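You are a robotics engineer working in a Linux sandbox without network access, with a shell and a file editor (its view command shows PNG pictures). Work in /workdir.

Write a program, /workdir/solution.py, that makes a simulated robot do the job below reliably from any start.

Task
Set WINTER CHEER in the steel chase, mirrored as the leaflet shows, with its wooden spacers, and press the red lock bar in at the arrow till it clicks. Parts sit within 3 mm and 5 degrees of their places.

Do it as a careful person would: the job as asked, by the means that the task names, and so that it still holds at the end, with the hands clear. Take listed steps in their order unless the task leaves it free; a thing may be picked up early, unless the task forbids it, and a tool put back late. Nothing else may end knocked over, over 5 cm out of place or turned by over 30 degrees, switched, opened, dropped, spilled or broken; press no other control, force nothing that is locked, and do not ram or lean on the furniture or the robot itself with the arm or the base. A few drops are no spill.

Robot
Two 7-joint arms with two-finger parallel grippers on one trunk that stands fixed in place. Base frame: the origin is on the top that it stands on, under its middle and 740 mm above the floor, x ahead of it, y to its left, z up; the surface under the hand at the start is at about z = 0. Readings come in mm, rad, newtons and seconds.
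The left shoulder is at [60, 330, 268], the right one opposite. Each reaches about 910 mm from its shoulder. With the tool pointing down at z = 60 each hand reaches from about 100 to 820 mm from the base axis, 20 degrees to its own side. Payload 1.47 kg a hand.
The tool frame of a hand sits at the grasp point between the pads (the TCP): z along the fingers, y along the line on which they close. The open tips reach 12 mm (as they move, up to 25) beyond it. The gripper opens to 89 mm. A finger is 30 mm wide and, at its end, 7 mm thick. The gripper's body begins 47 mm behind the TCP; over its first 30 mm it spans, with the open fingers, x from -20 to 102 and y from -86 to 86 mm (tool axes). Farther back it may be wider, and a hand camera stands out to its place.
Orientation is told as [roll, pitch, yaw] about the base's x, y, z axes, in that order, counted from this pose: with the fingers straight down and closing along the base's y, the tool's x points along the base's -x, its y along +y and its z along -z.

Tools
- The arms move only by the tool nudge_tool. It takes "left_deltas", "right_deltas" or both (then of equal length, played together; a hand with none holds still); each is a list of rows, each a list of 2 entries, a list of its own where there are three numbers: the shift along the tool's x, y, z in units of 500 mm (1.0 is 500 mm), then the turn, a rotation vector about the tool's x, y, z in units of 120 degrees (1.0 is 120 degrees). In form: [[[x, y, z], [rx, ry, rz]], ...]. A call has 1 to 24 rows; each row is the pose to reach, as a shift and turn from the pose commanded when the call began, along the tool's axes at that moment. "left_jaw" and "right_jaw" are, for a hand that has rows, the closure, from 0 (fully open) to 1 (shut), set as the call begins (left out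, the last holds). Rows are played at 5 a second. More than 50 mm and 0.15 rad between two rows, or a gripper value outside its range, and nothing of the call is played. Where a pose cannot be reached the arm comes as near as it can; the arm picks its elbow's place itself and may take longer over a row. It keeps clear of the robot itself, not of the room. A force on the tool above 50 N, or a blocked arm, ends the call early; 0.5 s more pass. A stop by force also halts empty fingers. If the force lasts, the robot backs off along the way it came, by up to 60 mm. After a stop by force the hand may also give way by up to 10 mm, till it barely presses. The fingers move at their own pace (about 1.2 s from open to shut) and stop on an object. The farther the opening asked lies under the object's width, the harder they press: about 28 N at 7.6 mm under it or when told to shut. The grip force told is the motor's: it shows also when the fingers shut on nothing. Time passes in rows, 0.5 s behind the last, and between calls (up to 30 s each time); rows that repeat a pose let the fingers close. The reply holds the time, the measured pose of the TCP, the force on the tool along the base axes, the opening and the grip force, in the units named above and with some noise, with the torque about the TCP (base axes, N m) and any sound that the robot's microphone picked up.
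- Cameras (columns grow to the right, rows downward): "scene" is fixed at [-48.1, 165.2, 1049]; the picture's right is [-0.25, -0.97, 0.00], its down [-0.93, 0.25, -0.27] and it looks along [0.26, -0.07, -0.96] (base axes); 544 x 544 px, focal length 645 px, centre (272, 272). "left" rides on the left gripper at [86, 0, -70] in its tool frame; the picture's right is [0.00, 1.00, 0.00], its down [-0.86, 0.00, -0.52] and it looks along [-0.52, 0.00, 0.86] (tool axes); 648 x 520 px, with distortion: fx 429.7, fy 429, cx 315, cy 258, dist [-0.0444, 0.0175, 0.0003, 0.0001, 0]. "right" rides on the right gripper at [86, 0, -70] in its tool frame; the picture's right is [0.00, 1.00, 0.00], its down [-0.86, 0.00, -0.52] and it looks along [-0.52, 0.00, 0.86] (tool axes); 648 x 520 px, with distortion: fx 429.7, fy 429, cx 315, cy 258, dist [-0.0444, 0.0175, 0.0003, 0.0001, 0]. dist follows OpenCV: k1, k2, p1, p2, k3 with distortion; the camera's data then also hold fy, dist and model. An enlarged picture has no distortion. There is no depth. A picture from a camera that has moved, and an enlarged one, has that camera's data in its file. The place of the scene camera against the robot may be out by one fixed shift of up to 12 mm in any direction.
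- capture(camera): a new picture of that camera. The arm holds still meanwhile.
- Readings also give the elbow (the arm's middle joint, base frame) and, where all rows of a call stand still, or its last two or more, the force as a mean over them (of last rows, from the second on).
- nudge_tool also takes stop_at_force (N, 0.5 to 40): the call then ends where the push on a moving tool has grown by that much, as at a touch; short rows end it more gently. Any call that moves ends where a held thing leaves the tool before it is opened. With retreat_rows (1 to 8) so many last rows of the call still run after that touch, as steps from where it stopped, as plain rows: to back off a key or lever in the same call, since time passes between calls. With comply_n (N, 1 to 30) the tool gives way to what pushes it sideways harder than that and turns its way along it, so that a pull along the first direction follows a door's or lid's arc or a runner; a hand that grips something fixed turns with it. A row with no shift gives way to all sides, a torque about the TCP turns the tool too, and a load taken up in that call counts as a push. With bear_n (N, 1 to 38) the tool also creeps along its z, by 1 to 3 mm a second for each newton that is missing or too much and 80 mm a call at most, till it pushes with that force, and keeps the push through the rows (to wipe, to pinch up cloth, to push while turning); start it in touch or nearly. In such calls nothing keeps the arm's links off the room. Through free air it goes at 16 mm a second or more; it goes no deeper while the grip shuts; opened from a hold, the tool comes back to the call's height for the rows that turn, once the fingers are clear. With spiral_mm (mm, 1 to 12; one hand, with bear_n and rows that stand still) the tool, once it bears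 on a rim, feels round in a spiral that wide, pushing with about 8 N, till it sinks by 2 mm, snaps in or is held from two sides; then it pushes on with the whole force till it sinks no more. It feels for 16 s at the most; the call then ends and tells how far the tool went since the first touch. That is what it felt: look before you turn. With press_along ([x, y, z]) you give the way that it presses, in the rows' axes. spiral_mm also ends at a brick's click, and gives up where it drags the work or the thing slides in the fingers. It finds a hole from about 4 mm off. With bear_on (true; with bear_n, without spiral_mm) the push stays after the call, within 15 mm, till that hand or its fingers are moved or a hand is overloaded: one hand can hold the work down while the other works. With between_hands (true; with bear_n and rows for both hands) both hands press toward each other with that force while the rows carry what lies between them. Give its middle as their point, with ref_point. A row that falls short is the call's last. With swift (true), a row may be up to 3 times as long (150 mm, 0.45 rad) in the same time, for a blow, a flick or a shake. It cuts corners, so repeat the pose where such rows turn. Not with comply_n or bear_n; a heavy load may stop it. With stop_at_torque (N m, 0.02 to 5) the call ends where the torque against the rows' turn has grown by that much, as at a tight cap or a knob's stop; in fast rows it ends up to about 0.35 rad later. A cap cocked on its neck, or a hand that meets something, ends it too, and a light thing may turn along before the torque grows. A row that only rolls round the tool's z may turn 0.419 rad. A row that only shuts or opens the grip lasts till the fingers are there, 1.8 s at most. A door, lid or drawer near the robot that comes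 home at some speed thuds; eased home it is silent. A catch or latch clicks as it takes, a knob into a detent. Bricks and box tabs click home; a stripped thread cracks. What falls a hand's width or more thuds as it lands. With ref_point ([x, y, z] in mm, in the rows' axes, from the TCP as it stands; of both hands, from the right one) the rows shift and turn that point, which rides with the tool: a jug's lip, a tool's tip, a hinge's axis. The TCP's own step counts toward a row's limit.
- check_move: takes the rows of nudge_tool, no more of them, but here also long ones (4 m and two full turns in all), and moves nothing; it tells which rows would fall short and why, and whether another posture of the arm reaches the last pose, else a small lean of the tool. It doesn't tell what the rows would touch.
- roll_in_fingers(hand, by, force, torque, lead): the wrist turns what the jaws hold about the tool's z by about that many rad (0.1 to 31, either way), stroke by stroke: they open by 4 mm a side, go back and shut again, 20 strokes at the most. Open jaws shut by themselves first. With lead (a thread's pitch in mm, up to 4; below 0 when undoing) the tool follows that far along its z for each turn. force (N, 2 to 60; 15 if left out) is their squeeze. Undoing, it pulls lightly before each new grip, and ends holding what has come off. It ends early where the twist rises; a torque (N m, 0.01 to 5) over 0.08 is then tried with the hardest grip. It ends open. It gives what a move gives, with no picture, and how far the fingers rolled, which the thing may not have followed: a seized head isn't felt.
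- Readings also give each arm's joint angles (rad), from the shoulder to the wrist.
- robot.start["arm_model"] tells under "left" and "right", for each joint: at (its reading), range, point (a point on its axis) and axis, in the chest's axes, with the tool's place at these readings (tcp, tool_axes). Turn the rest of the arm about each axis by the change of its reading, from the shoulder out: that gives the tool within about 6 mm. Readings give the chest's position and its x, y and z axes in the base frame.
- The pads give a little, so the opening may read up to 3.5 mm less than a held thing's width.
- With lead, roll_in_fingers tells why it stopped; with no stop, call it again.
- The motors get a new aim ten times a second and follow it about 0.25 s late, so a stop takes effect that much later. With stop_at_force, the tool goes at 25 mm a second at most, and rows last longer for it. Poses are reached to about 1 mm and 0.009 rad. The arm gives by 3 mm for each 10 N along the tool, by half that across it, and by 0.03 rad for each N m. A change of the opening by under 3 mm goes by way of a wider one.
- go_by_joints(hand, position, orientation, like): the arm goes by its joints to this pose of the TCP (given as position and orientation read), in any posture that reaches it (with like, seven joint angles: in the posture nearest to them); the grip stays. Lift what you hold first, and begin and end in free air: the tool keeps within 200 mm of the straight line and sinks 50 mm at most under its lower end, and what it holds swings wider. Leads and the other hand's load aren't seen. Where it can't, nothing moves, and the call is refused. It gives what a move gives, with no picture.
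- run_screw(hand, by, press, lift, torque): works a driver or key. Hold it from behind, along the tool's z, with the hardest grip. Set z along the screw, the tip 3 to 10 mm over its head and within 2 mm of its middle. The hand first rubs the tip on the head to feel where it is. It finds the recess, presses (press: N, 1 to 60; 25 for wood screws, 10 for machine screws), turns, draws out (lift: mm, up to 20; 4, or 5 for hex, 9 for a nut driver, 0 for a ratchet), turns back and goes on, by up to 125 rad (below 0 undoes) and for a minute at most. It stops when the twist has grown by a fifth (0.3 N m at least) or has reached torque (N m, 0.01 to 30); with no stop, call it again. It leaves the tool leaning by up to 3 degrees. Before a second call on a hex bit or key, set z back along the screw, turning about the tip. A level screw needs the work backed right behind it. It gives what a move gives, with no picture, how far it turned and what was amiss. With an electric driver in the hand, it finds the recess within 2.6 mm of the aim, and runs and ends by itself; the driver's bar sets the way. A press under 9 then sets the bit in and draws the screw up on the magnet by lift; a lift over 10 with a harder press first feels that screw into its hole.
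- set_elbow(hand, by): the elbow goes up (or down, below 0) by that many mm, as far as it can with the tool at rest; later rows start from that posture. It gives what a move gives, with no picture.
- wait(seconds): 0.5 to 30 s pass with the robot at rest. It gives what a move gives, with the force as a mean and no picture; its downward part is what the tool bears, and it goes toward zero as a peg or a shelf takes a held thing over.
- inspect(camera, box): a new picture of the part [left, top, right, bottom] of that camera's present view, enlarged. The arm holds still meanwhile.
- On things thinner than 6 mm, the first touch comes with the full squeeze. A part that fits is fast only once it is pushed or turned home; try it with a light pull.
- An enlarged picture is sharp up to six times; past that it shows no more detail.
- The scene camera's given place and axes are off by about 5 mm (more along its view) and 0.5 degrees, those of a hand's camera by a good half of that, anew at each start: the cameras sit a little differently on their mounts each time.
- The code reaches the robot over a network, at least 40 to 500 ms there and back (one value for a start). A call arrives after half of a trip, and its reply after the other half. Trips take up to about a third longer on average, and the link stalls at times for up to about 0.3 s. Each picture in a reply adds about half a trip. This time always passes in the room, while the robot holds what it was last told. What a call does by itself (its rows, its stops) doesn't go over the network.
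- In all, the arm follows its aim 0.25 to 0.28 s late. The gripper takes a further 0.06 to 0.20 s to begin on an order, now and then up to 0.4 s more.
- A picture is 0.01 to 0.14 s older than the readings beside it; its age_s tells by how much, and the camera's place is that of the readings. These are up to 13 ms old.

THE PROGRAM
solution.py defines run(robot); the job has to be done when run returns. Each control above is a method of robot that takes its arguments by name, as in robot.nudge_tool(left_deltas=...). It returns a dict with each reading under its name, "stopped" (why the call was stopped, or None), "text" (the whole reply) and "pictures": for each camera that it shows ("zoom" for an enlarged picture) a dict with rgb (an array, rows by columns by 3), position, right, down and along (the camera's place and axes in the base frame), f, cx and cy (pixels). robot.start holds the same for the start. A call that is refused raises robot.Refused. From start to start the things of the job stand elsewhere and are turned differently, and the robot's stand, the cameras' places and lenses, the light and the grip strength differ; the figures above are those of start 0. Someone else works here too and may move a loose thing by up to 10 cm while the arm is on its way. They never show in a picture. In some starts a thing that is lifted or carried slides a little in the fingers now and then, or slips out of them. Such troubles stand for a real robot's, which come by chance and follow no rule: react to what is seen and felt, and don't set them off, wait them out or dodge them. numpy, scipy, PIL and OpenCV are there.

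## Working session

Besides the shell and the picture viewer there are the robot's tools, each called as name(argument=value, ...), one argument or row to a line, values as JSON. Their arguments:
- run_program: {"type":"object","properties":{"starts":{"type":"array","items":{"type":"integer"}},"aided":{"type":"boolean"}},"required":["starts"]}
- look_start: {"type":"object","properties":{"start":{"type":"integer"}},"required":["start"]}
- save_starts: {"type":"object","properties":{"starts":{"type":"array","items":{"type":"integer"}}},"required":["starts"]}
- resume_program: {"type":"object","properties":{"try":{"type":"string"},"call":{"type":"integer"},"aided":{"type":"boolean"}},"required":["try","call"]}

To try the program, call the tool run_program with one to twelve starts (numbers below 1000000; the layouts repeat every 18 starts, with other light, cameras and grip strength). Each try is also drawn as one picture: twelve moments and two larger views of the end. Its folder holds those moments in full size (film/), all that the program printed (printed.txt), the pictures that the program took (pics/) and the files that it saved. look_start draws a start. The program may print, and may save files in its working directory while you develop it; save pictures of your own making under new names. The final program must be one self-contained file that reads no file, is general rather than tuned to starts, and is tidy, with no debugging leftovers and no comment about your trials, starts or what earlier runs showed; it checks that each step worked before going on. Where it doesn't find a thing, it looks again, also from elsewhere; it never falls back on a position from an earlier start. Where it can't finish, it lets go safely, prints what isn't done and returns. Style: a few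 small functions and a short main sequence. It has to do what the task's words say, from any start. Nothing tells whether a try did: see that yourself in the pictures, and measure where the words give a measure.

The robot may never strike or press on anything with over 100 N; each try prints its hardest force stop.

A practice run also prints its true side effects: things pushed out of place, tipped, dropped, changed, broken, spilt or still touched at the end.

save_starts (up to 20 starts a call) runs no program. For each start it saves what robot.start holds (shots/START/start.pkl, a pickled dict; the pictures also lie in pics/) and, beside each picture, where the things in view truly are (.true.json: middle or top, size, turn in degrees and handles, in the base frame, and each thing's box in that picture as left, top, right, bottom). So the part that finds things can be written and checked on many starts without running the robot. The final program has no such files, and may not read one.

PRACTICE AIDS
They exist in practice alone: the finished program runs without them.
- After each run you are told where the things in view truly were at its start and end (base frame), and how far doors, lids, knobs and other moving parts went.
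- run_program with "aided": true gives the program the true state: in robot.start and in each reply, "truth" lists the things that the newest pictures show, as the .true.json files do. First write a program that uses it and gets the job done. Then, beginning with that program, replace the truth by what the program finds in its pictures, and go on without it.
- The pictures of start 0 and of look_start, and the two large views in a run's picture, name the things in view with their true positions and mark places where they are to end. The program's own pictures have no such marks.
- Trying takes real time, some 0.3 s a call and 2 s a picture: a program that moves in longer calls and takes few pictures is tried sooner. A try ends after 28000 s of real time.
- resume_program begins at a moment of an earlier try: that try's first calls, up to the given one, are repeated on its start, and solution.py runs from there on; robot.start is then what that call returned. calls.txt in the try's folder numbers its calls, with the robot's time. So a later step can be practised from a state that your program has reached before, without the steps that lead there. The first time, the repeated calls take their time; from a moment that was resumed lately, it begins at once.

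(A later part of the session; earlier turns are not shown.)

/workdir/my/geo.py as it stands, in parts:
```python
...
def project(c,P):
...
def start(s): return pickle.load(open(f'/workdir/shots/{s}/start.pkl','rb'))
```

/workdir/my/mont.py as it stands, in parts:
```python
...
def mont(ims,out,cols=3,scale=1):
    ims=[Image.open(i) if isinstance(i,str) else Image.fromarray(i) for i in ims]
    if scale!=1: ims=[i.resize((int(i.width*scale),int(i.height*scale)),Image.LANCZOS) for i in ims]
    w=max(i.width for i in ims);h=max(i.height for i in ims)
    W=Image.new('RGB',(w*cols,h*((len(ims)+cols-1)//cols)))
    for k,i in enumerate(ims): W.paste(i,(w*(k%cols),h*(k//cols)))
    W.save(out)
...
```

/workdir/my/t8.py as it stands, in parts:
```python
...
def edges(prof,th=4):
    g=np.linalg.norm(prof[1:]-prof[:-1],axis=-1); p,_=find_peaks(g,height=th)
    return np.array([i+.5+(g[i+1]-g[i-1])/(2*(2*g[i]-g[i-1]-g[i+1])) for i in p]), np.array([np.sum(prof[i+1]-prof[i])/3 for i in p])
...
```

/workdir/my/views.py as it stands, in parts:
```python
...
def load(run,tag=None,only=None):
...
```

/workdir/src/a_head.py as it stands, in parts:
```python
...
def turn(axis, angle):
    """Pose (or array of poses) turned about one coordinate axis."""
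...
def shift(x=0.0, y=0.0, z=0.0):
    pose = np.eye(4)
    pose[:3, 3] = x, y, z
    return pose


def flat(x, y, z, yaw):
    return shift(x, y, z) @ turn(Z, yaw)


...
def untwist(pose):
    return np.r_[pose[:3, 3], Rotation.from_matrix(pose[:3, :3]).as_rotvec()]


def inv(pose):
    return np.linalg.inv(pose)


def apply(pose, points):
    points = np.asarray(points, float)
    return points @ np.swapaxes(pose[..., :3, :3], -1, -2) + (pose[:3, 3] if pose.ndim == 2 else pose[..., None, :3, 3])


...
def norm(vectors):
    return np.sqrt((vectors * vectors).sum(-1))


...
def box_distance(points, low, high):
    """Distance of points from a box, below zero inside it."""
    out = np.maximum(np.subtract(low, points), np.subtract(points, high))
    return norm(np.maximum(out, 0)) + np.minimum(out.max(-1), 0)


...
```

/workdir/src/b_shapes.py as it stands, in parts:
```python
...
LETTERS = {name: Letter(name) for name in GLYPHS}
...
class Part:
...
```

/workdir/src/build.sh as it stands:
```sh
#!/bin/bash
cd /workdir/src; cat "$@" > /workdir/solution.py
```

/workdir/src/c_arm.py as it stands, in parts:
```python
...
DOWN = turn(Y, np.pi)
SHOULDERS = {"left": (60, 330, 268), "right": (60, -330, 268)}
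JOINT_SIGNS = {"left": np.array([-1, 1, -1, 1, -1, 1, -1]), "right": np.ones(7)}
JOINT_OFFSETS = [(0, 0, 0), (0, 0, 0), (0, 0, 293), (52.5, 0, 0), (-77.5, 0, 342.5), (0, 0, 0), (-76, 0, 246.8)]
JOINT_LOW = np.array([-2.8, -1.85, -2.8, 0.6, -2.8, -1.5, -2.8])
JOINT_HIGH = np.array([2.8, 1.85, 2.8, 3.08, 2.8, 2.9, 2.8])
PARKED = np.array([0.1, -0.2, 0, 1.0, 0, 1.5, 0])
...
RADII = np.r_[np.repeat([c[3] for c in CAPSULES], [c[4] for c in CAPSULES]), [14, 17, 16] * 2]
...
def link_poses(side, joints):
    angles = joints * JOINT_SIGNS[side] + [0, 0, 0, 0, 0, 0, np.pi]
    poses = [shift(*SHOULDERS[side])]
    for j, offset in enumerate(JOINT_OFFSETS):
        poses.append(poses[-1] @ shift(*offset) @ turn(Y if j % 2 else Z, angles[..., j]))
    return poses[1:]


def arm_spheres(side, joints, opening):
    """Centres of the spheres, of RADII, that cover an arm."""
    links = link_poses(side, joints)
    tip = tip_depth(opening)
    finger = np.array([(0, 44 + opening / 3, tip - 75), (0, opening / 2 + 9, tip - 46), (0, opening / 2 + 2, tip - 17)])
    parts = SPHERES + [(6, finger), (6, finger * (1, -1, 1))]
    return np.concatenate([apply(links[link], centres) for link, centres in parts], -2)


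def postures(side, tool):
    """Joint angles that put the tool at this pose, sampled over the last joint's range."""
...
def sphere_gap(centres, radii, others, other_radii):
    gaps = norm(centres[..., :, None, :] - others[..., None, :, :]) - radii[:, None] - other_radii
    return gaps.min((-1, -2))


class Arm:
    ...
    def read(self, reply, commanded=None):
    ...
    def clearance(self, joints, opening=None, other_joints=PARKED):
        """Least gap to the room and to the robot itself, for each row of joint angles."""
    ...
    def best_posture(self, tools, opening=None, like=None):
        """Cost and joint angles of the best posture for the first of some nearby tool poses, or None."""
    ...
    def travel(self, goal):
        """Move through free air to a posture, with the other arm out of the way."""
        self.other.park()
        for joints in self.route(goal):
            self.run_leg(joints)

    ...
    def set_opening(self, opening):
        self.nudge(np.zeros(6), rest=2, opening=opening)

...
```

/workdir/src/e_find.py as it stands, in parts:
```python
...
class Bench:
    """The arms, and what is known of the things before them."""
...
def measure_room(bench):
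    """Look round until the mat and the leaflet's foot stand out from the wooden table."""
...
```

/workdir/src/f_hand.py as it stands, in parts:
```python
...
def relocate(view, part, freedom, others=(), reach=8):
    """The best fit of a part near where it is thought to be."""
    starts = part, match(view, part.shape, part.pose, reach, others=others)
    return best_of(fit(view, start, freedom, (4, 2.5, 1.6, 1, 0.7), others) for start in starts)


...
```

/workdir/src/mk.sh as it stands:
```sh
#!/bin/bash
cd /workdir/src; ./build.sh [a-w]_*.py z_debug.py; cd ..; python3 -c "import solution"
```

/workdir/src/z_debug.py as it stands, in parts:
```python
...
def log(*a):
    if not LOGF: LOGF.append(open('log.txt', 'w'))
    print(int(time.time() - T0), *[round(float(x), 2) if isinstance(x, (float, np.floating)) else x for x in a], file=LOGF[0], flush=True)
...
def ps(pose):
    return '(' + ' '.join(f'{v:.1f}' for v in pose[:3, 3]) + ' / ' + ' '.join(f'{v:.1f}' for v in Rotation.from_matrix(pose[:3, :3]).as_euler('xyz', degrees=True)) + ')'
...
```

```bash
cd /workdir/my; cat > t21.py <<'EOF'
from views import *
np.set_printoptions(precision=2,suppress=True,linewidth=200)
R=[]
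for run in sys.argv[1:]:
    D=pickle.load(open(f'/workdir/runs/{run}/legs.pkl','rb'))
    for d in D:
        if d['what']=='noroute': continue
        q=d['goal']; s=d['side']; o='left' if s=='right' else 'right'
        own=S.arm_spheres(s,q,58); oth=S.arm_spheres(o,S.PARKED,89)
        g=[S.sphere_gap(own,S.RADII,oth,S.RADII),S.sphere_gap(own[S.HAND],S.RADII[S.HAND],own[S.UPPER_ARM],S.RADII[S.UPPER_ARM]),S.sphere_gap(own,S.RADII,S.MAST,S.MAST_RADII),(S.box_distance(own,*S.MAST_PLATE)-S.RADII).min()]
        if 'blocked' in d['what']: print(d['what'],d['start'],d['goal'],d['got'],S.link_poses(s,d['got'])[3][:3,3])
        R.append((d['what']=='ok',q,g,abs(d['got']-q).max()))
print('refused, q6>0');
for ok,q,g,off in R:
    if not ok and q[5]>0: print(q,np.array(g))
print('ok, tight')
for ok,q,g,off in R:
    if ok and q[5]>0 and (q[3]>3.0 or min(g)<25 or off>.3): print(q,np.array(g),round(off,2))
print('neg', [(ok,round(g[1])) for ok,q,g,off in R if q[5]<0])
EOF
python3 t21.py 013_start0 013_start3; python3 -c "
import pickle; d=pickle.load(open('/workdir/shots/0/start.pkl','rb')); print([j['range'] for j in d['arm_model']['left']['joints']])"
```

```text
stopped (right hand): the arm was blocked (upper arm on something outside); the commanded pose is now the measured one [-2.78 -1.69 -0.48  2.55 -0.6   2.2   0.57] [-2.65 -1.39 -1.19  2.96  1.98 -1.46 -2.28] [-2.12  0.49 -1.81  2.29  0.5   0.11  0.42] [ -49.27 -411.64  532.58]
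refused, q6>0
[ 0.7  -0.88  0.66  3.08  0.63  0.93  2.32] [281.94  54.73 110.47  95.33]
[ 0.49 -1.39  1.07  3.07  1.07  1.42 -2.44] [288.61  55.83  90.23  66.78]
[-0.06 -1.63  1.16  3.08  1.16  1.66  1.12] [292.39  55.35 100.11 145.88]
[ 0.41 -1.74  1.18  3.08  1.19  1.76  0.08] [290.17  54.57  88.75  62.17]
[ 0.05 -1.05  0.86  3.08  0.84  1.09 -1.6 ] [317.46  54.97 113.23 145.43]
[ 0.99  0.58  0.48  1.75 -0.33  0.9   0.44] [  7.17 238.26 125.35 180.72]
[ 0.96 -1.42  1.09  3.07  1.08  1.45  0.64] [284.57  56.4   47.14  52.55]
[-0.03 -1.72  1.18  3.07  1.19  1.74 -2.28] [288.77  53.33  93.11  93.91]
[ 0.51 -0.9   0.69  3.08  0.66  0.95  2.08] [298.92  54.55 132.85 124.18]
[ 0.44 -1.22  0.98  3.08  0.97  1.25 -2.24] [287.27  55.15  84.73  82.66]
[-0.02 -1.44  1.1   3.07  1.09  1.47  2.08] [296.03  31.42 108.94 139.87]
[ 0.14 -1.81  1.2   3.07  1.22  1.83  0.8 ] [281.35  50.97  89.86 122.83]
[ 0.32 -0.95  0.77  3.07  0.74  1.   -2.16] [301.86  55.9  127.52  94.73]
[-0.52 -1.57  1.14  3.08  1.14  1.6   2.  ] [248.77  29.23  22.51  93.77]
[ 1.09  0.29  0.51  2.17 -0.21  0.73  1.68] [ 46.37 218.33  72.24  56.94]
[ 1.14  0.29  0.49  2.16 -0.2   0.73  2.28] [ 52.13 221.06  61.43  66.07]
[ 1.03  0.36  0.61  1.87 -0.25  0.99 -1.96] [ 10.79 243.92 112.56 147.22]
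[ 1.14  0.34  0.33  1.84 -0.13  0.99  1.44] [ 22.94 242.99 147.22 155.85]
[ 1.25  0.88  0.21  1.16 -0.18  1.11 -0.56] [  7.06 266.46 120.37 249.55]
[ 1.21  0.9   0.31  1.15 -0.27  1.13 -2.6 ] [  6.77 267.99 124.92 224.44]
[ 0.14 -0.25  1.42  2.54  0.41  0.68  2.76] [164.78  73.37  11.66   4.79]
ok, tight
[ 1.16  0.21  0.39  2.25 -0.12  0.7   2.16] [ 15.06 208.26  28.51  46.35] 0.01
[ 0.77 -0.64  0.13  3.04  0.11  0.73 -1.4 ] [280.37  65.07 138.12  92.98] 0.0
[ 0.98  0.34  0.44  2.08 -0.21  0.76  1.32] [ 20.69 220.7   98.03 105.76] 0.02
[ 1.02  0.63  0.42  1.65 -0.3   0.93 -1.56] [  5.29 243.71 125.76 185.97] 0.01
[ 1.02  0.47  0.4   1.88 -0.25  0.83 -0.12] [ 15.27 232.69 116.32 164.1 ] 0.03
[ 0.38 -0.54  0.98  2.81  0.66  0.77  2.76] [211.47 127.24  59.82  21.89] 0.0
[ 0.58 -0.77  0.44  3.08  0.42  0.83 -0.  ] [315.11  54.58 153.68 109.77] 0.02
[ 0.54 -0.25  0.87  2.62  0.09  0.87 -0.24] [133.84 161.06  36.12   4.4 ] 0.0
[ 0.51 -0.29  0.9   2.61  0.14  0.9  -0.28] [134.25 164.17  39.4    7.84] 0.04
[ 0.7  -0.63  0.12  3.04  0.11  0.73 -0.88] [297.94  66.48 186.24 142.87] 0.0
[ 0.56 -0.61  0.16  3.03  0.13  0.72  0.76] [341.74  70.08 203.36 188.51] 0.01
[ 0.94  0.36  0.51  2.07 -0.25  0.77 -2.08] [ 13.58 220.66  95.97  92.04] 0.01
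[ 0.73  0.99  0.98  1.37 -0.83  1.21 -0.08] [ 24.24 246.93 200.62 246.66] 0.01
[ 0.84 -0.26  0.56  2.74  0.24  0.64  1.92] [167.57 144.31  50.45  12.82] 0.02
[ 0.5  -0.6  -0.03  3.03 -0.02  0.72 -2.28] [378.43  68.87 219.4  182.07] 0.02
[ 0.43 -1.21  0.58  3.04  0.59  1.29 -1.12] [271.9   67.41 151.37 133.88] 0.01
[ 0.53 -0.71  0.29  3.07  0.27  0.78  2.28] [335.2   56.88 188.64 159.94] 0.04
[ 0.65 -0.03  0.74  2.53  0.04  0.63 -0.64] [ 80.97 174.43  42.93   6.6 ] 0.01
[ 0.29  0.84  1.63  2.14 -0.9   1.24 -0.28] [ 15.77 201.19  31.8   66.94] 0.04
[ 0.37  0.85  1.43  2.2  -1.    1.08 -0.24] [ 24.59 192.2   23.85  39.05] 0.04
[ 0.13 -0.57  1.26  2.67  0.78  0.83  2.76] [241.31  43.96  49.38  13.89] 0.01
[ 0.18 -0.6   0.06  3.03  0.05  0.72 -0.36] [412.8   69.69 195.32 250.  ] 0.01
[ 0.76 -0.68  0.17  3.06  0.16  0.76 -0.48] [299.82  59.19 157.3  120.07] 0.01
[ 0.06 -0.66 -0.18  3.05 -0.16  0.75 -2.48] [440.89  55.62 193.33 250.  ] 0.02
[ 1.22 -0.51  0.36  2.95  0.28  0.69 -0.12] [174.27  92.3   24.98  24.17] 0.03
[ 0.7   0.04  0.77  2.47 -0.04  0.64  1.16] [ 79.6  182.05  30.99  22.75] 0.07
[ 0.2  -0.58  0.25  3.    0.21  0.71  2.76] [378.62  77.59 184.83 224.17] 0.03
[ 0.57 -0.64  0.17  3.04  0.15  0.74  0.24] [340.46  65.42 199.34 159.51] 0.01
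[ 0.29  1.04  1.56  2.27 -1.15  1.23  1.72] [ 49.4  180.89  24.14  27.35] 0.07
[ 0.53  0.15  1.06  1.75 -0.08  1.61  1.84] [ 22.11 243.12  94.43 171.02] 0.03
[ 0.93 -0.73  0.35  3.07  0.32  0.79  2.32] [272.9   56.42 111.03  90.69] 0.02
[ 0.92  0.08  0.49  2.42 -0.06  0.65 -1.16] [ 78.92 190.1   54.75  24.48] 0.05
[ 1.41 -0.76  0.29  3.07  0.27  0.83 -2.12] [250.63  58.18  25.12  34.49] 0.02
[ 1.41 -0.73  0.3   3.08  0.28  0.79 -2.12] [252.11  54.78  25.6   28.23] 0.02
[ 0.71 -0.71  0.17  3.08  0.16  0.77 -0.64] [306.02  54.41 171.38 137.67] 0.01
[ 1.05 -0.33  0.47  2.81  0.25  0.65  1.76] [238.1  100.72  24.42  12.56] 0.02
[ 0.95  0.5   0.5   1.87 -0.31  0.85 -1.96] [ 23.31 244.94 149.39 139.09] 0.01
[ 1.15  0.45  0.31  1.91 -0.18  0.82  1.48] [ 21.1  240.41 141.28 127.93] 0.0
[ 0.13 -0.61  0.23  3.02  0.2   0.73  1.28] [440.23  61.06 181.67 218.39] 0.01
[ 0.39  0.28  1.23  2.38 -0.41  0.71 -2.76] [120.02 139.83   4.26  36.  ] 0.02
[-0.14 -0.79  0.56  3.07  0.53  0.86  2.76] [403.2   34.03 163.69 218.47] 0.01
[ 0.17 -0.09  1.27  2.54  0.15  0.64  2.76] [167.19  91.28  33.28   3.7 ] 0.01
[ 0.65  0.04  0.76  2.47 -0.05  0.64  2.12] [161.14 145.62  54.85  15.22] 0.01
[ 0.28 -0.73  0.5   3.05  0.46  0.81  0.88] [419.19  42.27 182.15 187.76] 0.01
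[ 0.37 -0.73  0.68  3.01  0.6   0.83 -2.  ] [350.63  34.53 122.91  82.58] 0.04
neg [(False, 59), (True, 136), (False, 14), (False, 7), (False, 51), (True, 84), (False, 23), (False, 55), (False, 12), (True, 30), (True, 31), (True, 24), (True, 176), (True, 11), (True, 213), (True, 39), (True, 212), (True, 23), (True, 27), (True, 85), (True, 16), (True, 117), (False, 39), (False, 31), (False, 47), (False, 8), (False, 12), (False, 10), (False, 40), (False, 38), (False, 45), (True, 78), (True, 209), (False, 15), (False, 9), (False, 54), (False, 8), (False, 23), (False, 32), (True, 80), (False, 6), (True, 156), (True, 65), (True, 40), (True, 218), (True, 87), (True, 197), (True, 11), (False, 8), (True, 21), (True, 90), (True, 24), (True, 114), (True, 8), (True, 21), (True, 5), (True, 216), (True, 33), (True, 219), (True, 62), (True, 29), (True, 174), (True, 9), (True, 133), (True, 30), (True, 30), (True, 162), (True, 79), (True, 19), (True, 60), (True, 19), (True, 139)]Traceback (most recent call last):
  File "<string>", line 2, in <module>
    import pickle; d=pickle.load(open('/workdir/shots/0/start.pkl','rb')); print([j['range'] for j in d['arm_model']['left']['joints']])
                                                                                                      ~~~~~~~~~~~~~~~~~~~~~~^^^^^^^^^^
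KeyError: 'joints'
```

```bash
cd /workdir/my; python3 - <<'EOF'
import pickle
seen=0
for run in ('013_start0','013_start3'):
    for d in pickle.load(open(f'/workdir/runs/{run}/legs.pkl','rb')):
        if 'check' in d:
            if not seen: print(d['keys'],repr(d['check']))
            seen+=1
            if 'short' in d['check'] and seen%2: print(d['check'])
d=pickle.load(open('/workdir/shots/0/start.pkl','rb')); m=d['arm_model']['right']; print({k:(v if k in('range',) else type(v)) for k,v in m.items()})
EOF
```

```text
['stopped', 'text', 'every row is in reach', 'truth', 'pictures'] 'every row is in reach'
right hand would fall short: row 10 (row 10: the arm would meet the robot's body; short by 22.0 mm and 0.052 rad; another posture of the arm reaches the last pose)
left hand would fall short: row 10 (row 10: the arm would meet the robot's body; short by 17.0 mm and 0.017 rad; no clear posture reaches the last pose from here)
right hand would fall short: row 9, 10 (row 9: joint 2, 4 at its end (1 is at the shoulder); short by 24.0 mm and 0.052 rad; no clear posture reaches the last pose from here; it does with the tool turned by [-0.157, -0.209, 0.0] rad about the base axes)
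right hand would fall short: row 10 (row 10: the arm would meet the robot's body; short by 12.0 mm and 0.122 rad; no clear posture reaches the last pose from here; it does with the tool turned by [-0.244, 0.087, 0.0] rad about the base axes)
right hand would fall short: row 9, 10 (row 9: the arm would meet the other arm; short by 39.0 mm and 0.227 rad; no clear posture reaches the last pose from here)
right hand would fall short: row 10 (row 10: the arm would meet the robot's body; short by 9.0 mm and 0.035 rad; no clear posture reaches the last pose from here; it does with the tool turned by [0.227, 0.122, 0.0] rad about the base axes)
{'at': <class 'list'>, 'range': [[-3.05433, 3.05433], [-2.02458, 2.05949], [-3.05433, 3.05433], [-0.05236, 3.15905], [-3.05433, 3.05433], [-1.65806, 3.10669], [-3.05433, 3.05433]], 'point': <class 'list'>, 'axis': <class 'list'>, 'slides': <class 'list'>, 'tcp': <class 'list'>, 'tool_axes': <class 'list'>}
```

```bash
cd /workdir/src; cat > x_probe.py <<'EOF'


def run(robot):
    bench = Bench(robot)
    measure_room(bench)
    seed = int(robot.start['left_position'][0] * 10)
    rng = np.random.default_rng(seed)
    data = []
    for arm in bench.arms:
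        arm.set_opening(58)
        sign = np.sign(SHOULDERS[arm.side][Y])
        for yaw0 in (-1.6, 0, 1.6):
            arm.travel(arm.best_posture([flat(280, 0, 100, yaw0 - sign * 0.9) @ DOWN])[1])
            n = 0
            while n < 130:
                kind = rng.integers(3)
                centre = [(60, 330 * sign), (60, -330 * sign), (10, 0)][kind]
                r = rng.uniform(*[(90, 260), (90, 240), (70, 170)][kind]); a = rng.uniform(-2, 2)
                p = np.add(centre, (r * np.cos(a), r * np.sin(a)))
                lean = rng.choice([0, 0, 0.3, -0.3, 0.6])
                tool = flat(*p, 12, yaw0 - sign * 0.9 + rng.uniform(-1.6, 1.6)) @ turn(Y, lean) @ DOWN @ shift(z=-24)
                q = postures(arm.side, tool)
                q = q[q[:, 5] > 0]
                if not len(q) or arm.clearance(q[::5]).max() < -10:
                    continue
                n += 1
                step = untwist(inv(arm.commanded) @ tool)
                unit = np.reshape(step, (2, 3)) / [[500], [np.radians(120)]]
                t = time.time()
                r = robot.check_move(**{arm.side + '_deltas': [unit.tolist()]})
                data.append(dict(side=arm.side, tool=tool, kind=kind, lean=lean, text=r['text'], t=time.time() - t, other=arm.other.joints))
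            pickle.dump(data, open('probe.pkl', 'wb'))
EOF
sed -i 's/JOINT_HIGH = np.array(\[2.8, 1.85, 2.8, 3.08, 2.8, 2.9, 2.8\])/JOINT_HIGH = np.array([2.8, 1.85, 2.8, 3.15, 2.8, 2.9, 2.8])/; s/JOINT_LOW = np.array(\[-2.8, -1.85, -2.8, 0.6, -2.8, -1.5, -2.8\])/JOINT_LOW = np.array([-1.6, -1.85, -2.2, 0.6, -2.2, 0.05, -2.8])/' c_arm.py; ./build.sh [a-w]_*.py z_debug.py x_probe.py
```

```text
(no output)
```

run_program(
  starts=[3],
  aided=true,
)

```text
start 3: the program ran to its end; ended at 437 s after 807 calls; force stops 0; side effects: none; picture: runs/014_start3/film.png
truly, at the start (base frame, mm): steel chase middle [262.0, 40.0, 8.0], turned -90.0 degrees; letter w block middle [525.0, -276.0, 10.0], turned 71.0 degrees; letter i block middle [201.0, -108.0, 12.0], turned 107.0 degrees; letter n block middle [324.0, -310.0, 11.0], turned -16.0 degrees; letter t block middle [109.0, -36.0, 10.0], turned -172.0 degrees; letter e block middle [340.0, 206.0, 12.0], turned -171.0 degrees; letter r block middle [182.0, -235.0, 12.0], turned -85.0 degrees; spacing block middle [198.0, 197.0, 9.0], turned 60.0 degrees; letter c block middle [278.0, -240.0, 12.0], turned 4.0 degrees; letter h block middle [417.0, 124.0, 12.0], turned 29.0 degrees; letter e block middle [481.0, 309.0, 10.0], turned -109.0 degrees; letter e block middle [385.0, -258.0, 12.0], turned 155.0 degrees; letter r block middle [66.0, 119.0, 10.0], turned -76.0 degrees; spacing block middle [414.0, 51.0, 9.0], turned 144.0 degrees; spacing bar middle [365.0, 44.0, 8.0], turned -88.0 degrees; lock bar middle [347.0, 353.0, 10.0], turned 97.0 degrees
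truly, at the end (base frame, mm): steel chase middle [262.0, 40.0, 8.0], turned -90.0 degrees; letter w block middle [525.0, -276.0, 10.0], turned 71.0 degrees; letter i block middle [201.0, -108.0, 12.0], turned 107.0 degrees; letter t block middle [109.0, -36.0, 10.0], turned -172.0 degrees; letter e block middle [340.0, 206.0, 12.0], turned -171.0 degrees; letter r block middle [182.0, -235.0, 12.0], turned -85.0 degrees; spacing block middle [198.0, 197.0, 9.0], turned 60.0 degrees; letter c block middle [278.0, -240.0, 12.0], turned 4.0 degrees; letter h block middle [417.0, 124.0, 12.0], turned 29.0 degrees; letter e block middle [481.0, 309.0, 10.0], turned -109.0 degrees; letter r block middle [66.0, 119.0, 10.0], turned -76.0 degrees; spacing block middle [414.0, 51.0, 9.0], turned 144.0 degrees; spacing bar middle [365.0, 44.0, 8.0], turned -88.0 degrees; lock bar middle [347.0, 353.0, 10.0], turned 97.0 degrees; letter m block middle [221.0, -179.0, 12.0], turned -93.0 degrees; leaflet middle [576.0, 40.0, 131.0], turned -90.0 degrees
```

```bash
cd /workdir/my; cat > t22.py <<'EOF'
from views import *
import collections
np.set_printoptions(precision=2,suppress=True,linewidth=200)
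D=pickle.load(open(f'/workdir/runs/014_start3/probe.pkl','rb'))
print(np.mean([d['t'] for d in D]))
for d in D:
    d['ok']='no clear posture' not in d['text']
    s=d['side']; o='left' if s=='right' else 'right'
    q=S.postures(s,d['tool']); own=S.arm_spheres(s,q,58); oth=S.arm_spheres(o,S.PARKED,89)
    d['g']=np.array([S.sphere_gap(own,S.RADII,oth,S.RADII),S.sphere_gap(own[:,S.HAND],S.RADII[S.HAND],own[:,S.UPPER_ARM],S.RADII[S.UPPER_ARM]),S.sphere_gap(own,S.RADII,S.MAST,S.MAST_RADII),(S.box_distance(own,*S.MAST_PLATE)-S.RADII).min(1)]).T
    d['q']=q
def hist(vals,oks,edges):
    vals=np.array(vals); oks=np.array(oks)
    print('  '.join(f'{a}:{oks[(vals>=a)&(vals<b)].sum()}/{((vals>=a)&(vals<b)).sum()}' for a,b in zip(edges,edges[1:])))
if __name__=='__main__':
  for side in ('left','right'):
    print(side)
    for kind,col in ((0,1),(1,0),(2,2),(2,3)):
        E=[d for d in D if d['side']==side and d['kind']==kind]
        print(kind,col,end=' '); hist([d['g'][:,col].max() for d in E],[d['ok'] for d in E],[-20,0,10,20,30,40,50,60,70,90,500])
    E=[d for d in D if d['side']==side and d['kind']==0 and d['g'][:,1].max()>45]
    print('q4',end=' '); hist([d['q'][:,3].min() for d in E],[d['ok'] for d in E],[0,2.8,2.9,2.95,3,3.03,3.06,3.09,3.12,3.2])
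EOF
python3 t22.py
```

```text
0.48558674897903054
left
0 1 -20:2/3  0:1/1  10:1/1  20:4/5  30:9/9  40:8/8  50:28/28  60:8/8  70:14/14  90:35/36
1 0 -20:2/8  0:5/12  10:7/11  20:5/5  30:8/8  40:8/8  50:7/7  60:6/7  70:12/12  90:9/9
2 2 -20:6/12  0:18/20  10:22/22  20:26/26  30:27/27  40:28/28  50:27/27  60:14/14  70:11/11  90:3/3
2 3 -20:23/26  0:25/29  10:30/30  20:31/32  30:27/27  40:20/20  50:16/16  60:6/6  70:4/4  90:0/0
q4 0:25/26  2.8:17/17  2.9:9/9  2.95:12/12  3:8/8  3.03:4/4  3.06:11/11  3.09:3/3  3.12:0/0
right
0 1 -20:0/2  0:2/4  10:4/5  20:5/5  30:2/2  40:8/8  50:11/11  60:8/8  70:22/22  90:26/26
1 0 -20:0/11  0:0/9  10:5/12  20:9/12  30:6/9  40:13/17  50:2/2  60:8/8  70:16/16  90:27/27
2 2 -20:7/12  0:23/24  10:19/21  20:29/30  30:23/25  40:19/20  50:13/17  60:10/12  70:12/12  90:1/1
2 3 -20:23/27  0:32/33  10:31/33  20:27/27  30:16/21  40:10/11  50:10/12  60:4/4  70:3/6  90:0/0
q4 0:27/27  2.8:14/14  2.9:4/4  2.95:9/9  3:7/7  3.03:4/4  3.06:5/5  3.09:0/0  3.12:0/0
```

```bash
cd /workdir/my; cat > t23.py <<'EOF'
from t22 import *
for d in D:
    g=d['g'].min(1); i=g.argmax()
    if not d['ok'] and g[i]>15:
        s=d['side']; o='left' if s=='right' else 'right'
        own=S.arm_spheres(s,d['q'][i],58); oth=S.arm_spheres(o,S.PARKED,89)
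        G=S.norm(own[:,None]-oth)-S.RADII[:,None]-S.RADII; a,b=np.unravel_index(G.argmin(),G.shape)
        print(s,d['kind'],S.ps(d['tool']),d['g'][i].round(),a,b,own[a].round(),d['text'].split('(row 1: ')[1][:48],len(d['q']))
EOF
python3 t23.py
```

```text
0.48558674897903054
left 1 (142.5 -211.9 34.9 / 180.0 17.2 -32.3) [ 17. 235. 171. 169.] 38 2 [ 122. -274.   86.] the arm would meet the robot's body; short by 8. 46
left 1 (10.2 -155.8 31.8 / 180.0 -34.4 -34.2) [ 64. 237.  23.  39.] 37 7 [  36. -173.  150.] the arm would meet the robot's body; short by 70 63
left 1 (178.8 -274.6 34.9 / 180.0 17.2 95.9) [ 18. 221. 159. 142.] 41 2 [ 114. -265.   86.] the arm would meet the robot's body; short by 9. 41
left 0 (213.4 330.9 31.8 / 180.0 -34.4 91.4) [327.  29. 120. 182.] 17 9 [ -7. 179. 446.] the arm would meet the robot's body; short by 86 35
left 1 (170.9 -369.3 31.8 / -180.0 -34.4 -127.9) [ 17. 243. 216. 183.] 38 1 [ 140. -307.   76.] the arm would meet the robot's body; short by 46 50
left 1 (86.5 -194.0 31.8 / 180.0 -34.4 173.3) [ 19. 239. 113. 106.] 41 1 [ 109. -260.   76.] the arm would meet the robot's body; short by 6. 50
right 1 (148.9 239.3 31.8 / 180.0 -34.4 -151.1) [ 21. 276. 162. 173.] 38 1 [145. 309.  76.] the arm would meet the robot's body; short by 12 30
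right 2 (27.8 142.1 34.9 / 180.0 17.2 129.4) [ 50. 238.  50.  74.] 26 6 [-18. 198. 271.] the arm would meet the other arm; short by 68.0  60
right 2 (30.8 134.4 34.9 / 180.0 17.2 102.5) [ 27. 235.  39.  81.] 37 2 [  7. 243.  84.] the arm would meet the other arm; short by 71.0  57
right 2 (-19.4 114.9 31.8 / -180.0 -34.4 -149.6) [ 48. 215.  15.  37.] 26 5 [101. 185. 236.] the arm would meet the other arm; short by 9.0 m 40
right 1 (171.1 382.2 31.8 / 180.0 -34.4 135.7) [ 23. 256. 149. 216.] 41 1 [148. 316.  76.] the arm would meet the robot's body; short by 47 41
right 2 (-28.9 139.0 34.9 / 180.0 17.2 69.4) [ 25. 233.  35.  85.] 37 2 [ 10. 243.  84.] the arm would meet the other arm; short by 98.0  54
right 1 (52.8 166.7 36.0 / -180.0 0.0 175.5) [ 33. 227.  61.  64.] 38 2 [ 58. 230.  89.] the arm would meet the robot's body; short by 18 57
right 1 (34.3 184.8 34.9 / 180.0 17.2 164.9) [ 17. 251.  72.  88.] 38 2 [ 36. 250.  86.] the arm would meet the robot's body; short by 22 57
right 2 (-32.1 163.6 34.9 / -180.0 -17.2 -92.2) [ 26. 254.  57.  58.] 26 6 [-29. 236. 271.] the arm would meet the robot's body; short by 12 25
right 1 (80.2 163.4 36.0 / 180.0 0.0 167.9) [ 43. 216.  50.  61.] 38 2 [ 93. 225.  89.] the arm would meet the robot's body; short by 17 57
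right 1 (163.3 135.1 34.9 / 180.0 -17.2 -47.7) [ 48. 227.  49.  71.] 26 6 [114. 189. 271.] the arm would meet the other arm; short by 5.0 m 55
right 2 (-6.1 136.6 34.9 / 180.0 -17.2 -85.1) [ 38. 245.  28.  34.] 26 6 [-12. 209. 271.] the arm would meet the other arm; short by 89.0  32
right 2 (89.7 118.3 34.9 / 180.0 -17.2 -41.5) [ 62. 235.  38.  41.] 26 6 [ 35. 167. 271.] the arm would meet the other arm; short by 19.0  54
right 2 (109.8 115.1 34.9 / 180.0 -17.2 -81.4) [ 45. 225.  63.  40.] 26 6 [ 99. 187. 271.] the arm would meet the other arm; short by 13.0  42
right 1 (22.9 164.6 36.0 / 180.0 0.0 -17.4) [ 39. 223.  45.  64.] 41 2 [ 42. 225.  89.] the arm would meet the other arm; short by 19.0  57
right 2 (44.8 133.4 34.9 / 180.0 -17.2 -75.3) [ 27. 236.  52.  33.] 26 6 [ 26. 204. 271.] the arm would meet the other arm; short by 63.0  38
right 1 (2.1 171.1 34.9 / 180.0 17.2 27.7) [ 22. 234.  72.  82.] 26 6 [ 67. 205. 271.] the arm would meet the other arm; short by 50.0  53
right 2 (146.3 47.0 31.8 / 180.0 -34.4 -71.1) [ 54. 212.  37.  17.] 26 5 [101. 179. 236.] the arm would meet the other arm; short by 8.0 m 50
right 1 (127.1 187.2 34.9 / 180.0 -17.2 -16.5) [ 19. 242. 102.  93.] 26 6 [ 57. 208. 271.] the arm would meet the other arm; short by 48.0  64
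right 1 (125.6 129.3 34.9 / 180.0 -17.2 -56.8) [ 39. 229.  56.  68.] 26 6 [ 86. 190. 271.] the arm would meet the other arm; short by 22.0  49
right 1 (74.5 174.6 36.0 / -180.0 0.0 -98.4) [ 42. 221.  58.  36.] 34 3 [ 80. 212. 131.] the arm would meet the other arm; short by 17.0  30
```

View /workdir/runs/014_start3/film.png

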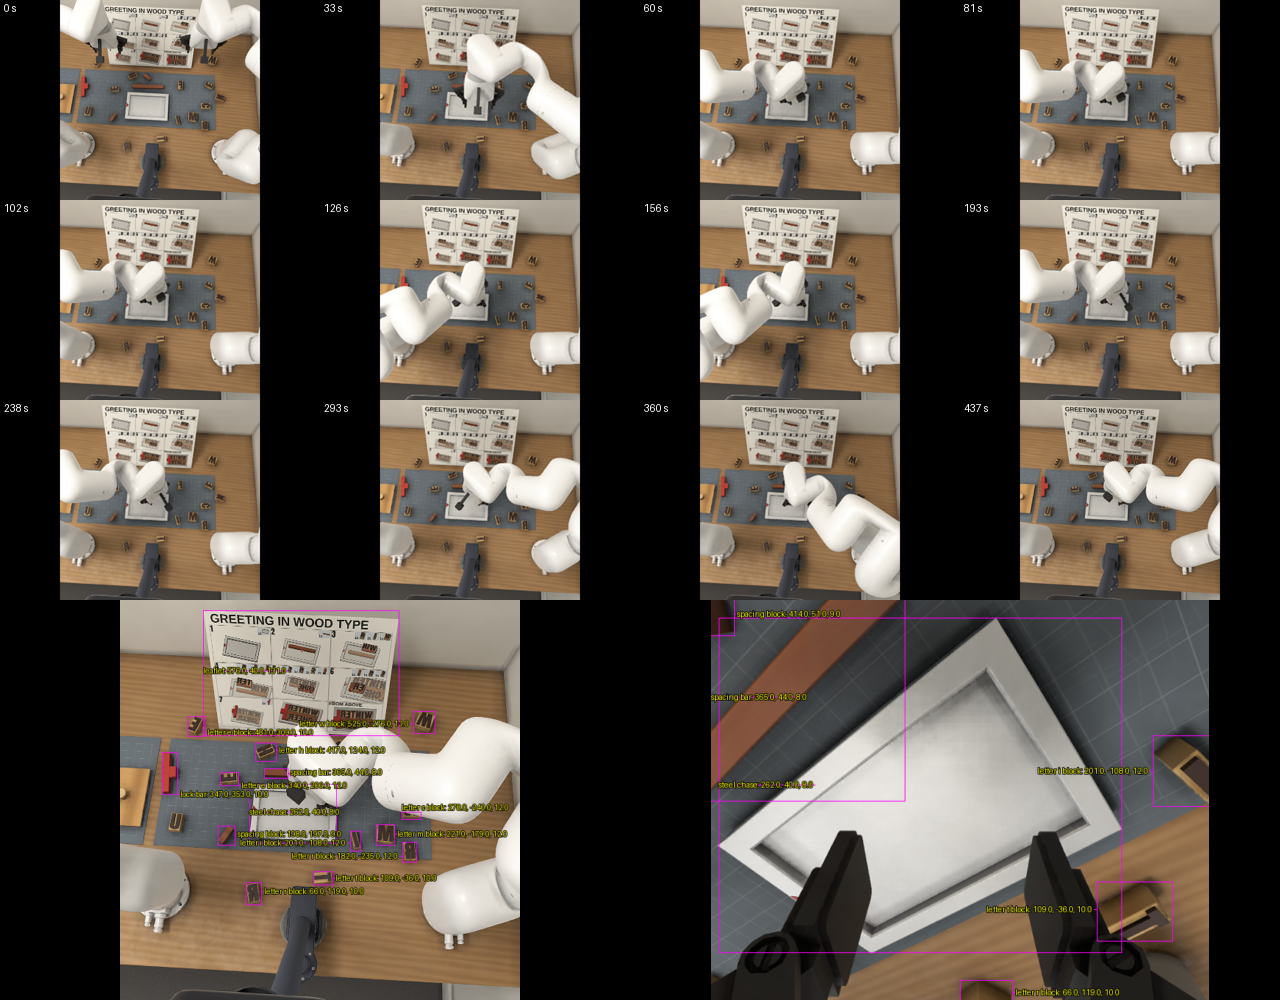

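```bash
cd /workdir/src; python3 - <<'EOF'
s=open('c_arm.py').read()
s=s.replace('''    return np.concatenate([apply(links[link], centres) for link, centres in parts], -2)''','''    mirror = (1, JOINT_SIGNS[side][0], 1)
    return np.concatenate([apply(links[link], centres * mirror) for link, centres in parts], -2)''')
open('c_arm.py','w').write(s)
EOF
./mk.sh; cd ../my; python3 t22.py; cat > t24.py <<'EOF'
from views import *; import geo; from mont import mont
ims=[]
for k in (0,1,5,7,13,16):
    st=geo.start(k); c=st['pictures']['scene']; im=np.ascontiguousarray(c['rgb']).copy()
    c={a:(np.array(b) if isinstance(b,list) else b) for a,b in c.items()}
    for s in ('left','right'):
        P=S.arm_spheres(s,np.array(st[s+'_joint angles']),89); u=geo.project(c,P); z=(P-c['position'])@c['along']
        for p,r in zip(u,S.RADII*c['f']/z): cv2.circle(im,tuple(np.int32(p)),int(r),(0,160,0),1)
    ims.append(im)
mont(ims,'/workdir/my/a.png',3,0.8)
EOF
python3 t24.py
```

```text
0.48558674897903054
left
0 1 -20:1/2  0:1/1  10:1/1  20:3/4  30:9/9  40:8/8  50:25/25  60:8/8  70:19/19  90:35/36
1 0 -20:2/7  0:3/11  10:7/11  20:6/6  30:9/9  40:8/8  50:7/7  60:6/7  70:12/12  90:9/9
2 2 -20:3/9  0:16/18  10:22/22  20:25/25  30:28/28  40:29/29  50:30/30  60:15/15  70:11/11  90:3/3
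2 3 -20:23/26  0:25/29  10:30/30  20:31/32  30:27/27  40:20/20  50:16/16  60:6/6  70:4/4  90:0/0
q4 0:25/26  2.8:17/17  2.9:9/9  2.95:14/14  3:8/8  3.03:4/4  3.06:12/12  3.09:3/3  3.12:0/0
right
0 1 -20:0/2  0:2/4  10:4/5  20:5/5  30:2/2  40:8/8  50:11/11  60:8/8  70:22/22  90:26/26
1 0 -20:6/17  0:0/5  10:9/10  20:11/13  30:16/16  40:9/9  50:7/7  60:7/7  70:9/9  90:12/12
2 2 -20:7/12  0:23/24  10:19/21  20:29/30  30:23/25  40:19/20  50:13/17  60:10/12  70:12/12  90:1/1
2 3 -20:23/27  0:32/33  10:31/33  20:27/27  30:16/21  40:10/11  50:10/12  60:4/4  70:3/6  90:0/0
q4 0:27/27  2.8:14/14  2.9:4/4  2.95:9/9  3:7/7  3.03:4/4  3.06:5/5  3.09:0/0  3.12:0/0
```

View /workdir/my/a.png

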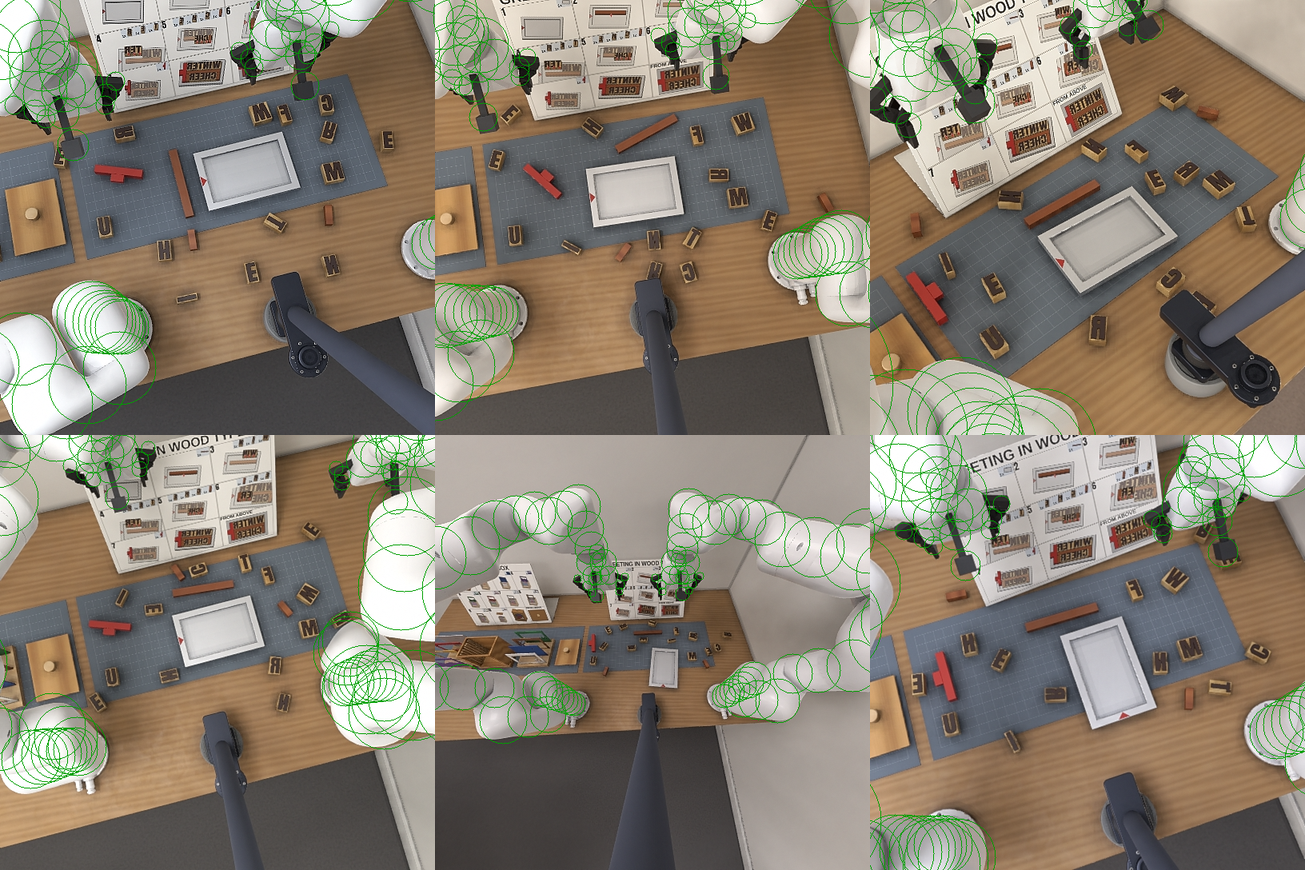

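```bash
cd /workdir/my; cat > t24.py <<'EOF'
from views import *; import geo; from mont import mont
ims=[]
for m in (1,-1):
  for k,box in ((0,(0,272,272,544)),(13,(0,50,360,410))):
    st=geo.start(k); c=st['pictures']['scene']; im=np.ascontiguousarray(c['rgb']).copy()
    c={a:(np.array(b) if isinstance(b,list) else b) for a,b in c.items()}
    im=cv2.resize(im,None,fx=2,fy=2,interpolation=cv2.INTER_CUBIC)
    L=S.link_poses('left',np.array(st['left_joint angles']))
    P=np.concatenate([S.apply(L[l],p*(1,m,1)) for l,p in S.SPHERES])[7:21]; u=geo.project(c,P)*2; z=(P-c['position'])@c['along']
    for p,r in zip(u,2*S.RADII[7:21]*c['f']/z): cv2.circle(im,tuple(np.int32(p)),int(r),(0,160,0),1)
    ims.append(cv2.resize(im[2*box[1]:2*box[3],2*box[0]:2*box[2]],(420,420),interpolation=cv2.INTER_AREA))
mont(ims,'/workdir/my/a.png',2,1)
EOF
python3 t24.py
```

```text
(no output)
```

View /workdir/my/a.png

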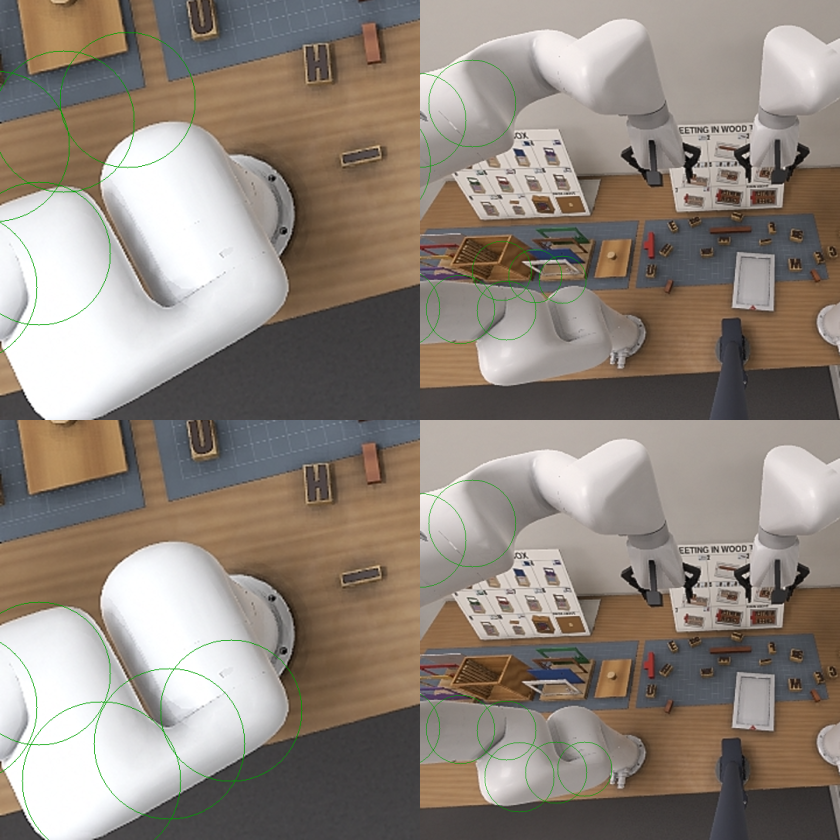

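```bash
cd /workdir/my; cat > st.py <<'EOF'
import sys,re,glob,numpy as np,collections
np.set_printoptions(precision=2,suppress=True,linewidth=200)
num=lambda s:[float(x) for x in re.findall(r'-?\d+\.?\d*',s)]
A=collections.defaultdict(list)
for f in [f for a in sys.argv[1:] for f in glob.glob(f'/workdir/runs/{a}*/log.txt')]:
    for l in open(f):
        l=l.split(' ',1)[1].split('TRUE')[0]
        if l.startswith('slot'):
            n=l[5:l.index('(')].strip(); A['slot '+(n if len(n)>1 else 'letter')].append(num(l)[:8])
        elif l.startswith('chase near'): v=num(l); A['near'].append(v[8:14]+v[6:8])
        elif l.startswith('chase '): v=num(l); A['chase'].append(v[8:14]+v[6:8])
        elif l.startswith('in hand'): v=num(l); n=l[8:l.index('(')]; A['hand '+(n if len(n)>1 else 'letter')].append(v[8:14]+v[6:8])
for k,v in sorted(A.items()):
    v=np.array(v); print(k,len(v)); 
    for p in (0,2,50,98,100) if len(v)>60 else (0,50,100): print('   ',p,np.percentile(v,p,axis=0))
EOF
python3 st.py 012; cat > t25.py <<'EOF'
from views import *
a,b=load('012_start4',only=[52,53])
P=S.flat(346.2,-68.3,41.6,np.radians(-89.7)); p=S.relocate(a,S.Part(S.LETTERS['W'],P),S.HELD); hold=S.inv(a.tool)@p.pose
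for dz in (0,-4,-8):
    q=S.relocate(b,S.Part(p.shape,b.tool@hold@S.shift(z=dz)),S.HELD); print(S.ps(S.inv(b.tool@hold)@q.pose),q.likeness,q.support)
EOF
python3 t25.py
```

```text
chase 53
    0 [-0.6  -4.4  -1.7  -0.8  -0.7  -0.2   0.91  0.81]
    50 [0.   0.   0.   0.   0.   0.   0.94 0.9 ]
    100 [2.8  5.5  3.7  0.9  0.4  0.3  0.96 1.  ]
hand letter 83
    0 [-1.3  -2.6  -4.9  -1.   -2.3  -1.7   0.34  0.41]
    2 [-1.3  -1.14 -2.02 -1.   -2.   -0.94  0.71  0.66]
    50 [-0.1   0.   -0.3   0.1   0.   -0.1   0.92  0.81]
    98 [1.94 1.19 0.4  1.69 2.99 0.74 0.96 0.94]
    100 [3.2  4.9  2.1  2.6  5.8  1.3  0.97 0.99]
hand lock bar 2
    0 [ 0.2   0.1  -0.5   0.1  -2.2  -0.5   0.94  0.79]
    50 [ 0.4   0.35  0.1   0.7  -1.55  0.3   0.95  0.8 ]
    100 [ 0.6   0.6   0.7   1.3  -0.9   1.1   0.97  0.8 ]
hand spacer 8
    0 [-1.2  -0.4  -2.4  -1.3  -3.4  -0.8   0.74  0.81]
    50 [-0.3   0.1  -1.2   0.05  0.6  -0.15  0.85  0.91]
    100 [1.3  0.4  0.2  1.8  3.2  1.3  0.93 0.99]
hand spacing bar 12
    0 [-0.7  -0.4  -1.4  -0.7  -0.2  -0.2   0.9   0.86]
    50 [-0.2  -0.05 -0.55 -0.1   0.3   0.    0.94  0.95]
    100 [0.1  2.1  0.   0.6  0.8  0.3  0.95 0.99]
near 47
    0 [-0.7  -0.8  -0.9  -0.4  -0.3  -0.2   0.    0.78]
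    50 [ 0.    0.   -0.2   0.    0.    0.    0.9   0.93]
    100 [0.5  0.7  0.5  0.4  0.4  0.2  0.97 1.  ]
slot letter 228
    0 [-2.1  -1.9  -0.2  -0.2  -0.4  -3.1   0.79  0.54]
    2 [-1.35 -1.3  -0.1  -0.2  -0.3  -0.45  0.87  0.73]
    50 [ 0.2  -0.1   0.    0.    0.    0.2   0.93  0.9 ]
    98 [0.7  0.7  0.   0.3  0.45 0.6  0.97 0.98]
    100 [0.9  0.8  0.1  0.4  0.5  1.6  0.97 0.99]
slot lock bar 2
    0 [ 0.1  -0.2  -0.1   0.1   0.1  -0.3   0.99  0.83]
    50 [ 0.25 -0.2  -0.05  0.1   0.1  -0.2   0.99  0.84]
    100 [ 0.4  -0.2   0.    0.1   0.1  -0.1   0.99  0.85]
slot spacer 21
    0 [-2.1  -0.1  -0.1   0.   -0.1  -0.8   0.6   0.48]
    50 [-0.2   0.3   0.    0.1   0.    0.1   0.76  0.89]
    100 [0.1  0.6  0.   0.3  0.1  0.6  0.87 0.97]
slot spacing bar 47
    0 [-1.3  -1.3  -0.1  -0.6  -0.2  -0.4   0.84  0.53]
    50 [-0.1  -0.5  -0.1   0.    0.    0.    0.97  0.82]
    100 [0.6  0.8  0.   0.6  0.4  0.6  0.98 1.  ]
(0.2 -0.0 -5.3 / 0.1 -0.3 -0.1) 0.9014452474627862 0.8301265027909082
(0.1 -0.0 -5.4 / 0.1 -0.3 -0.0) 0.9014171333866134 0.814234814687577
(-0.0 -0.1 -5.5 / -0.0 -0.1 0.1) 0.9008465875015365 0.7792503551663452
```

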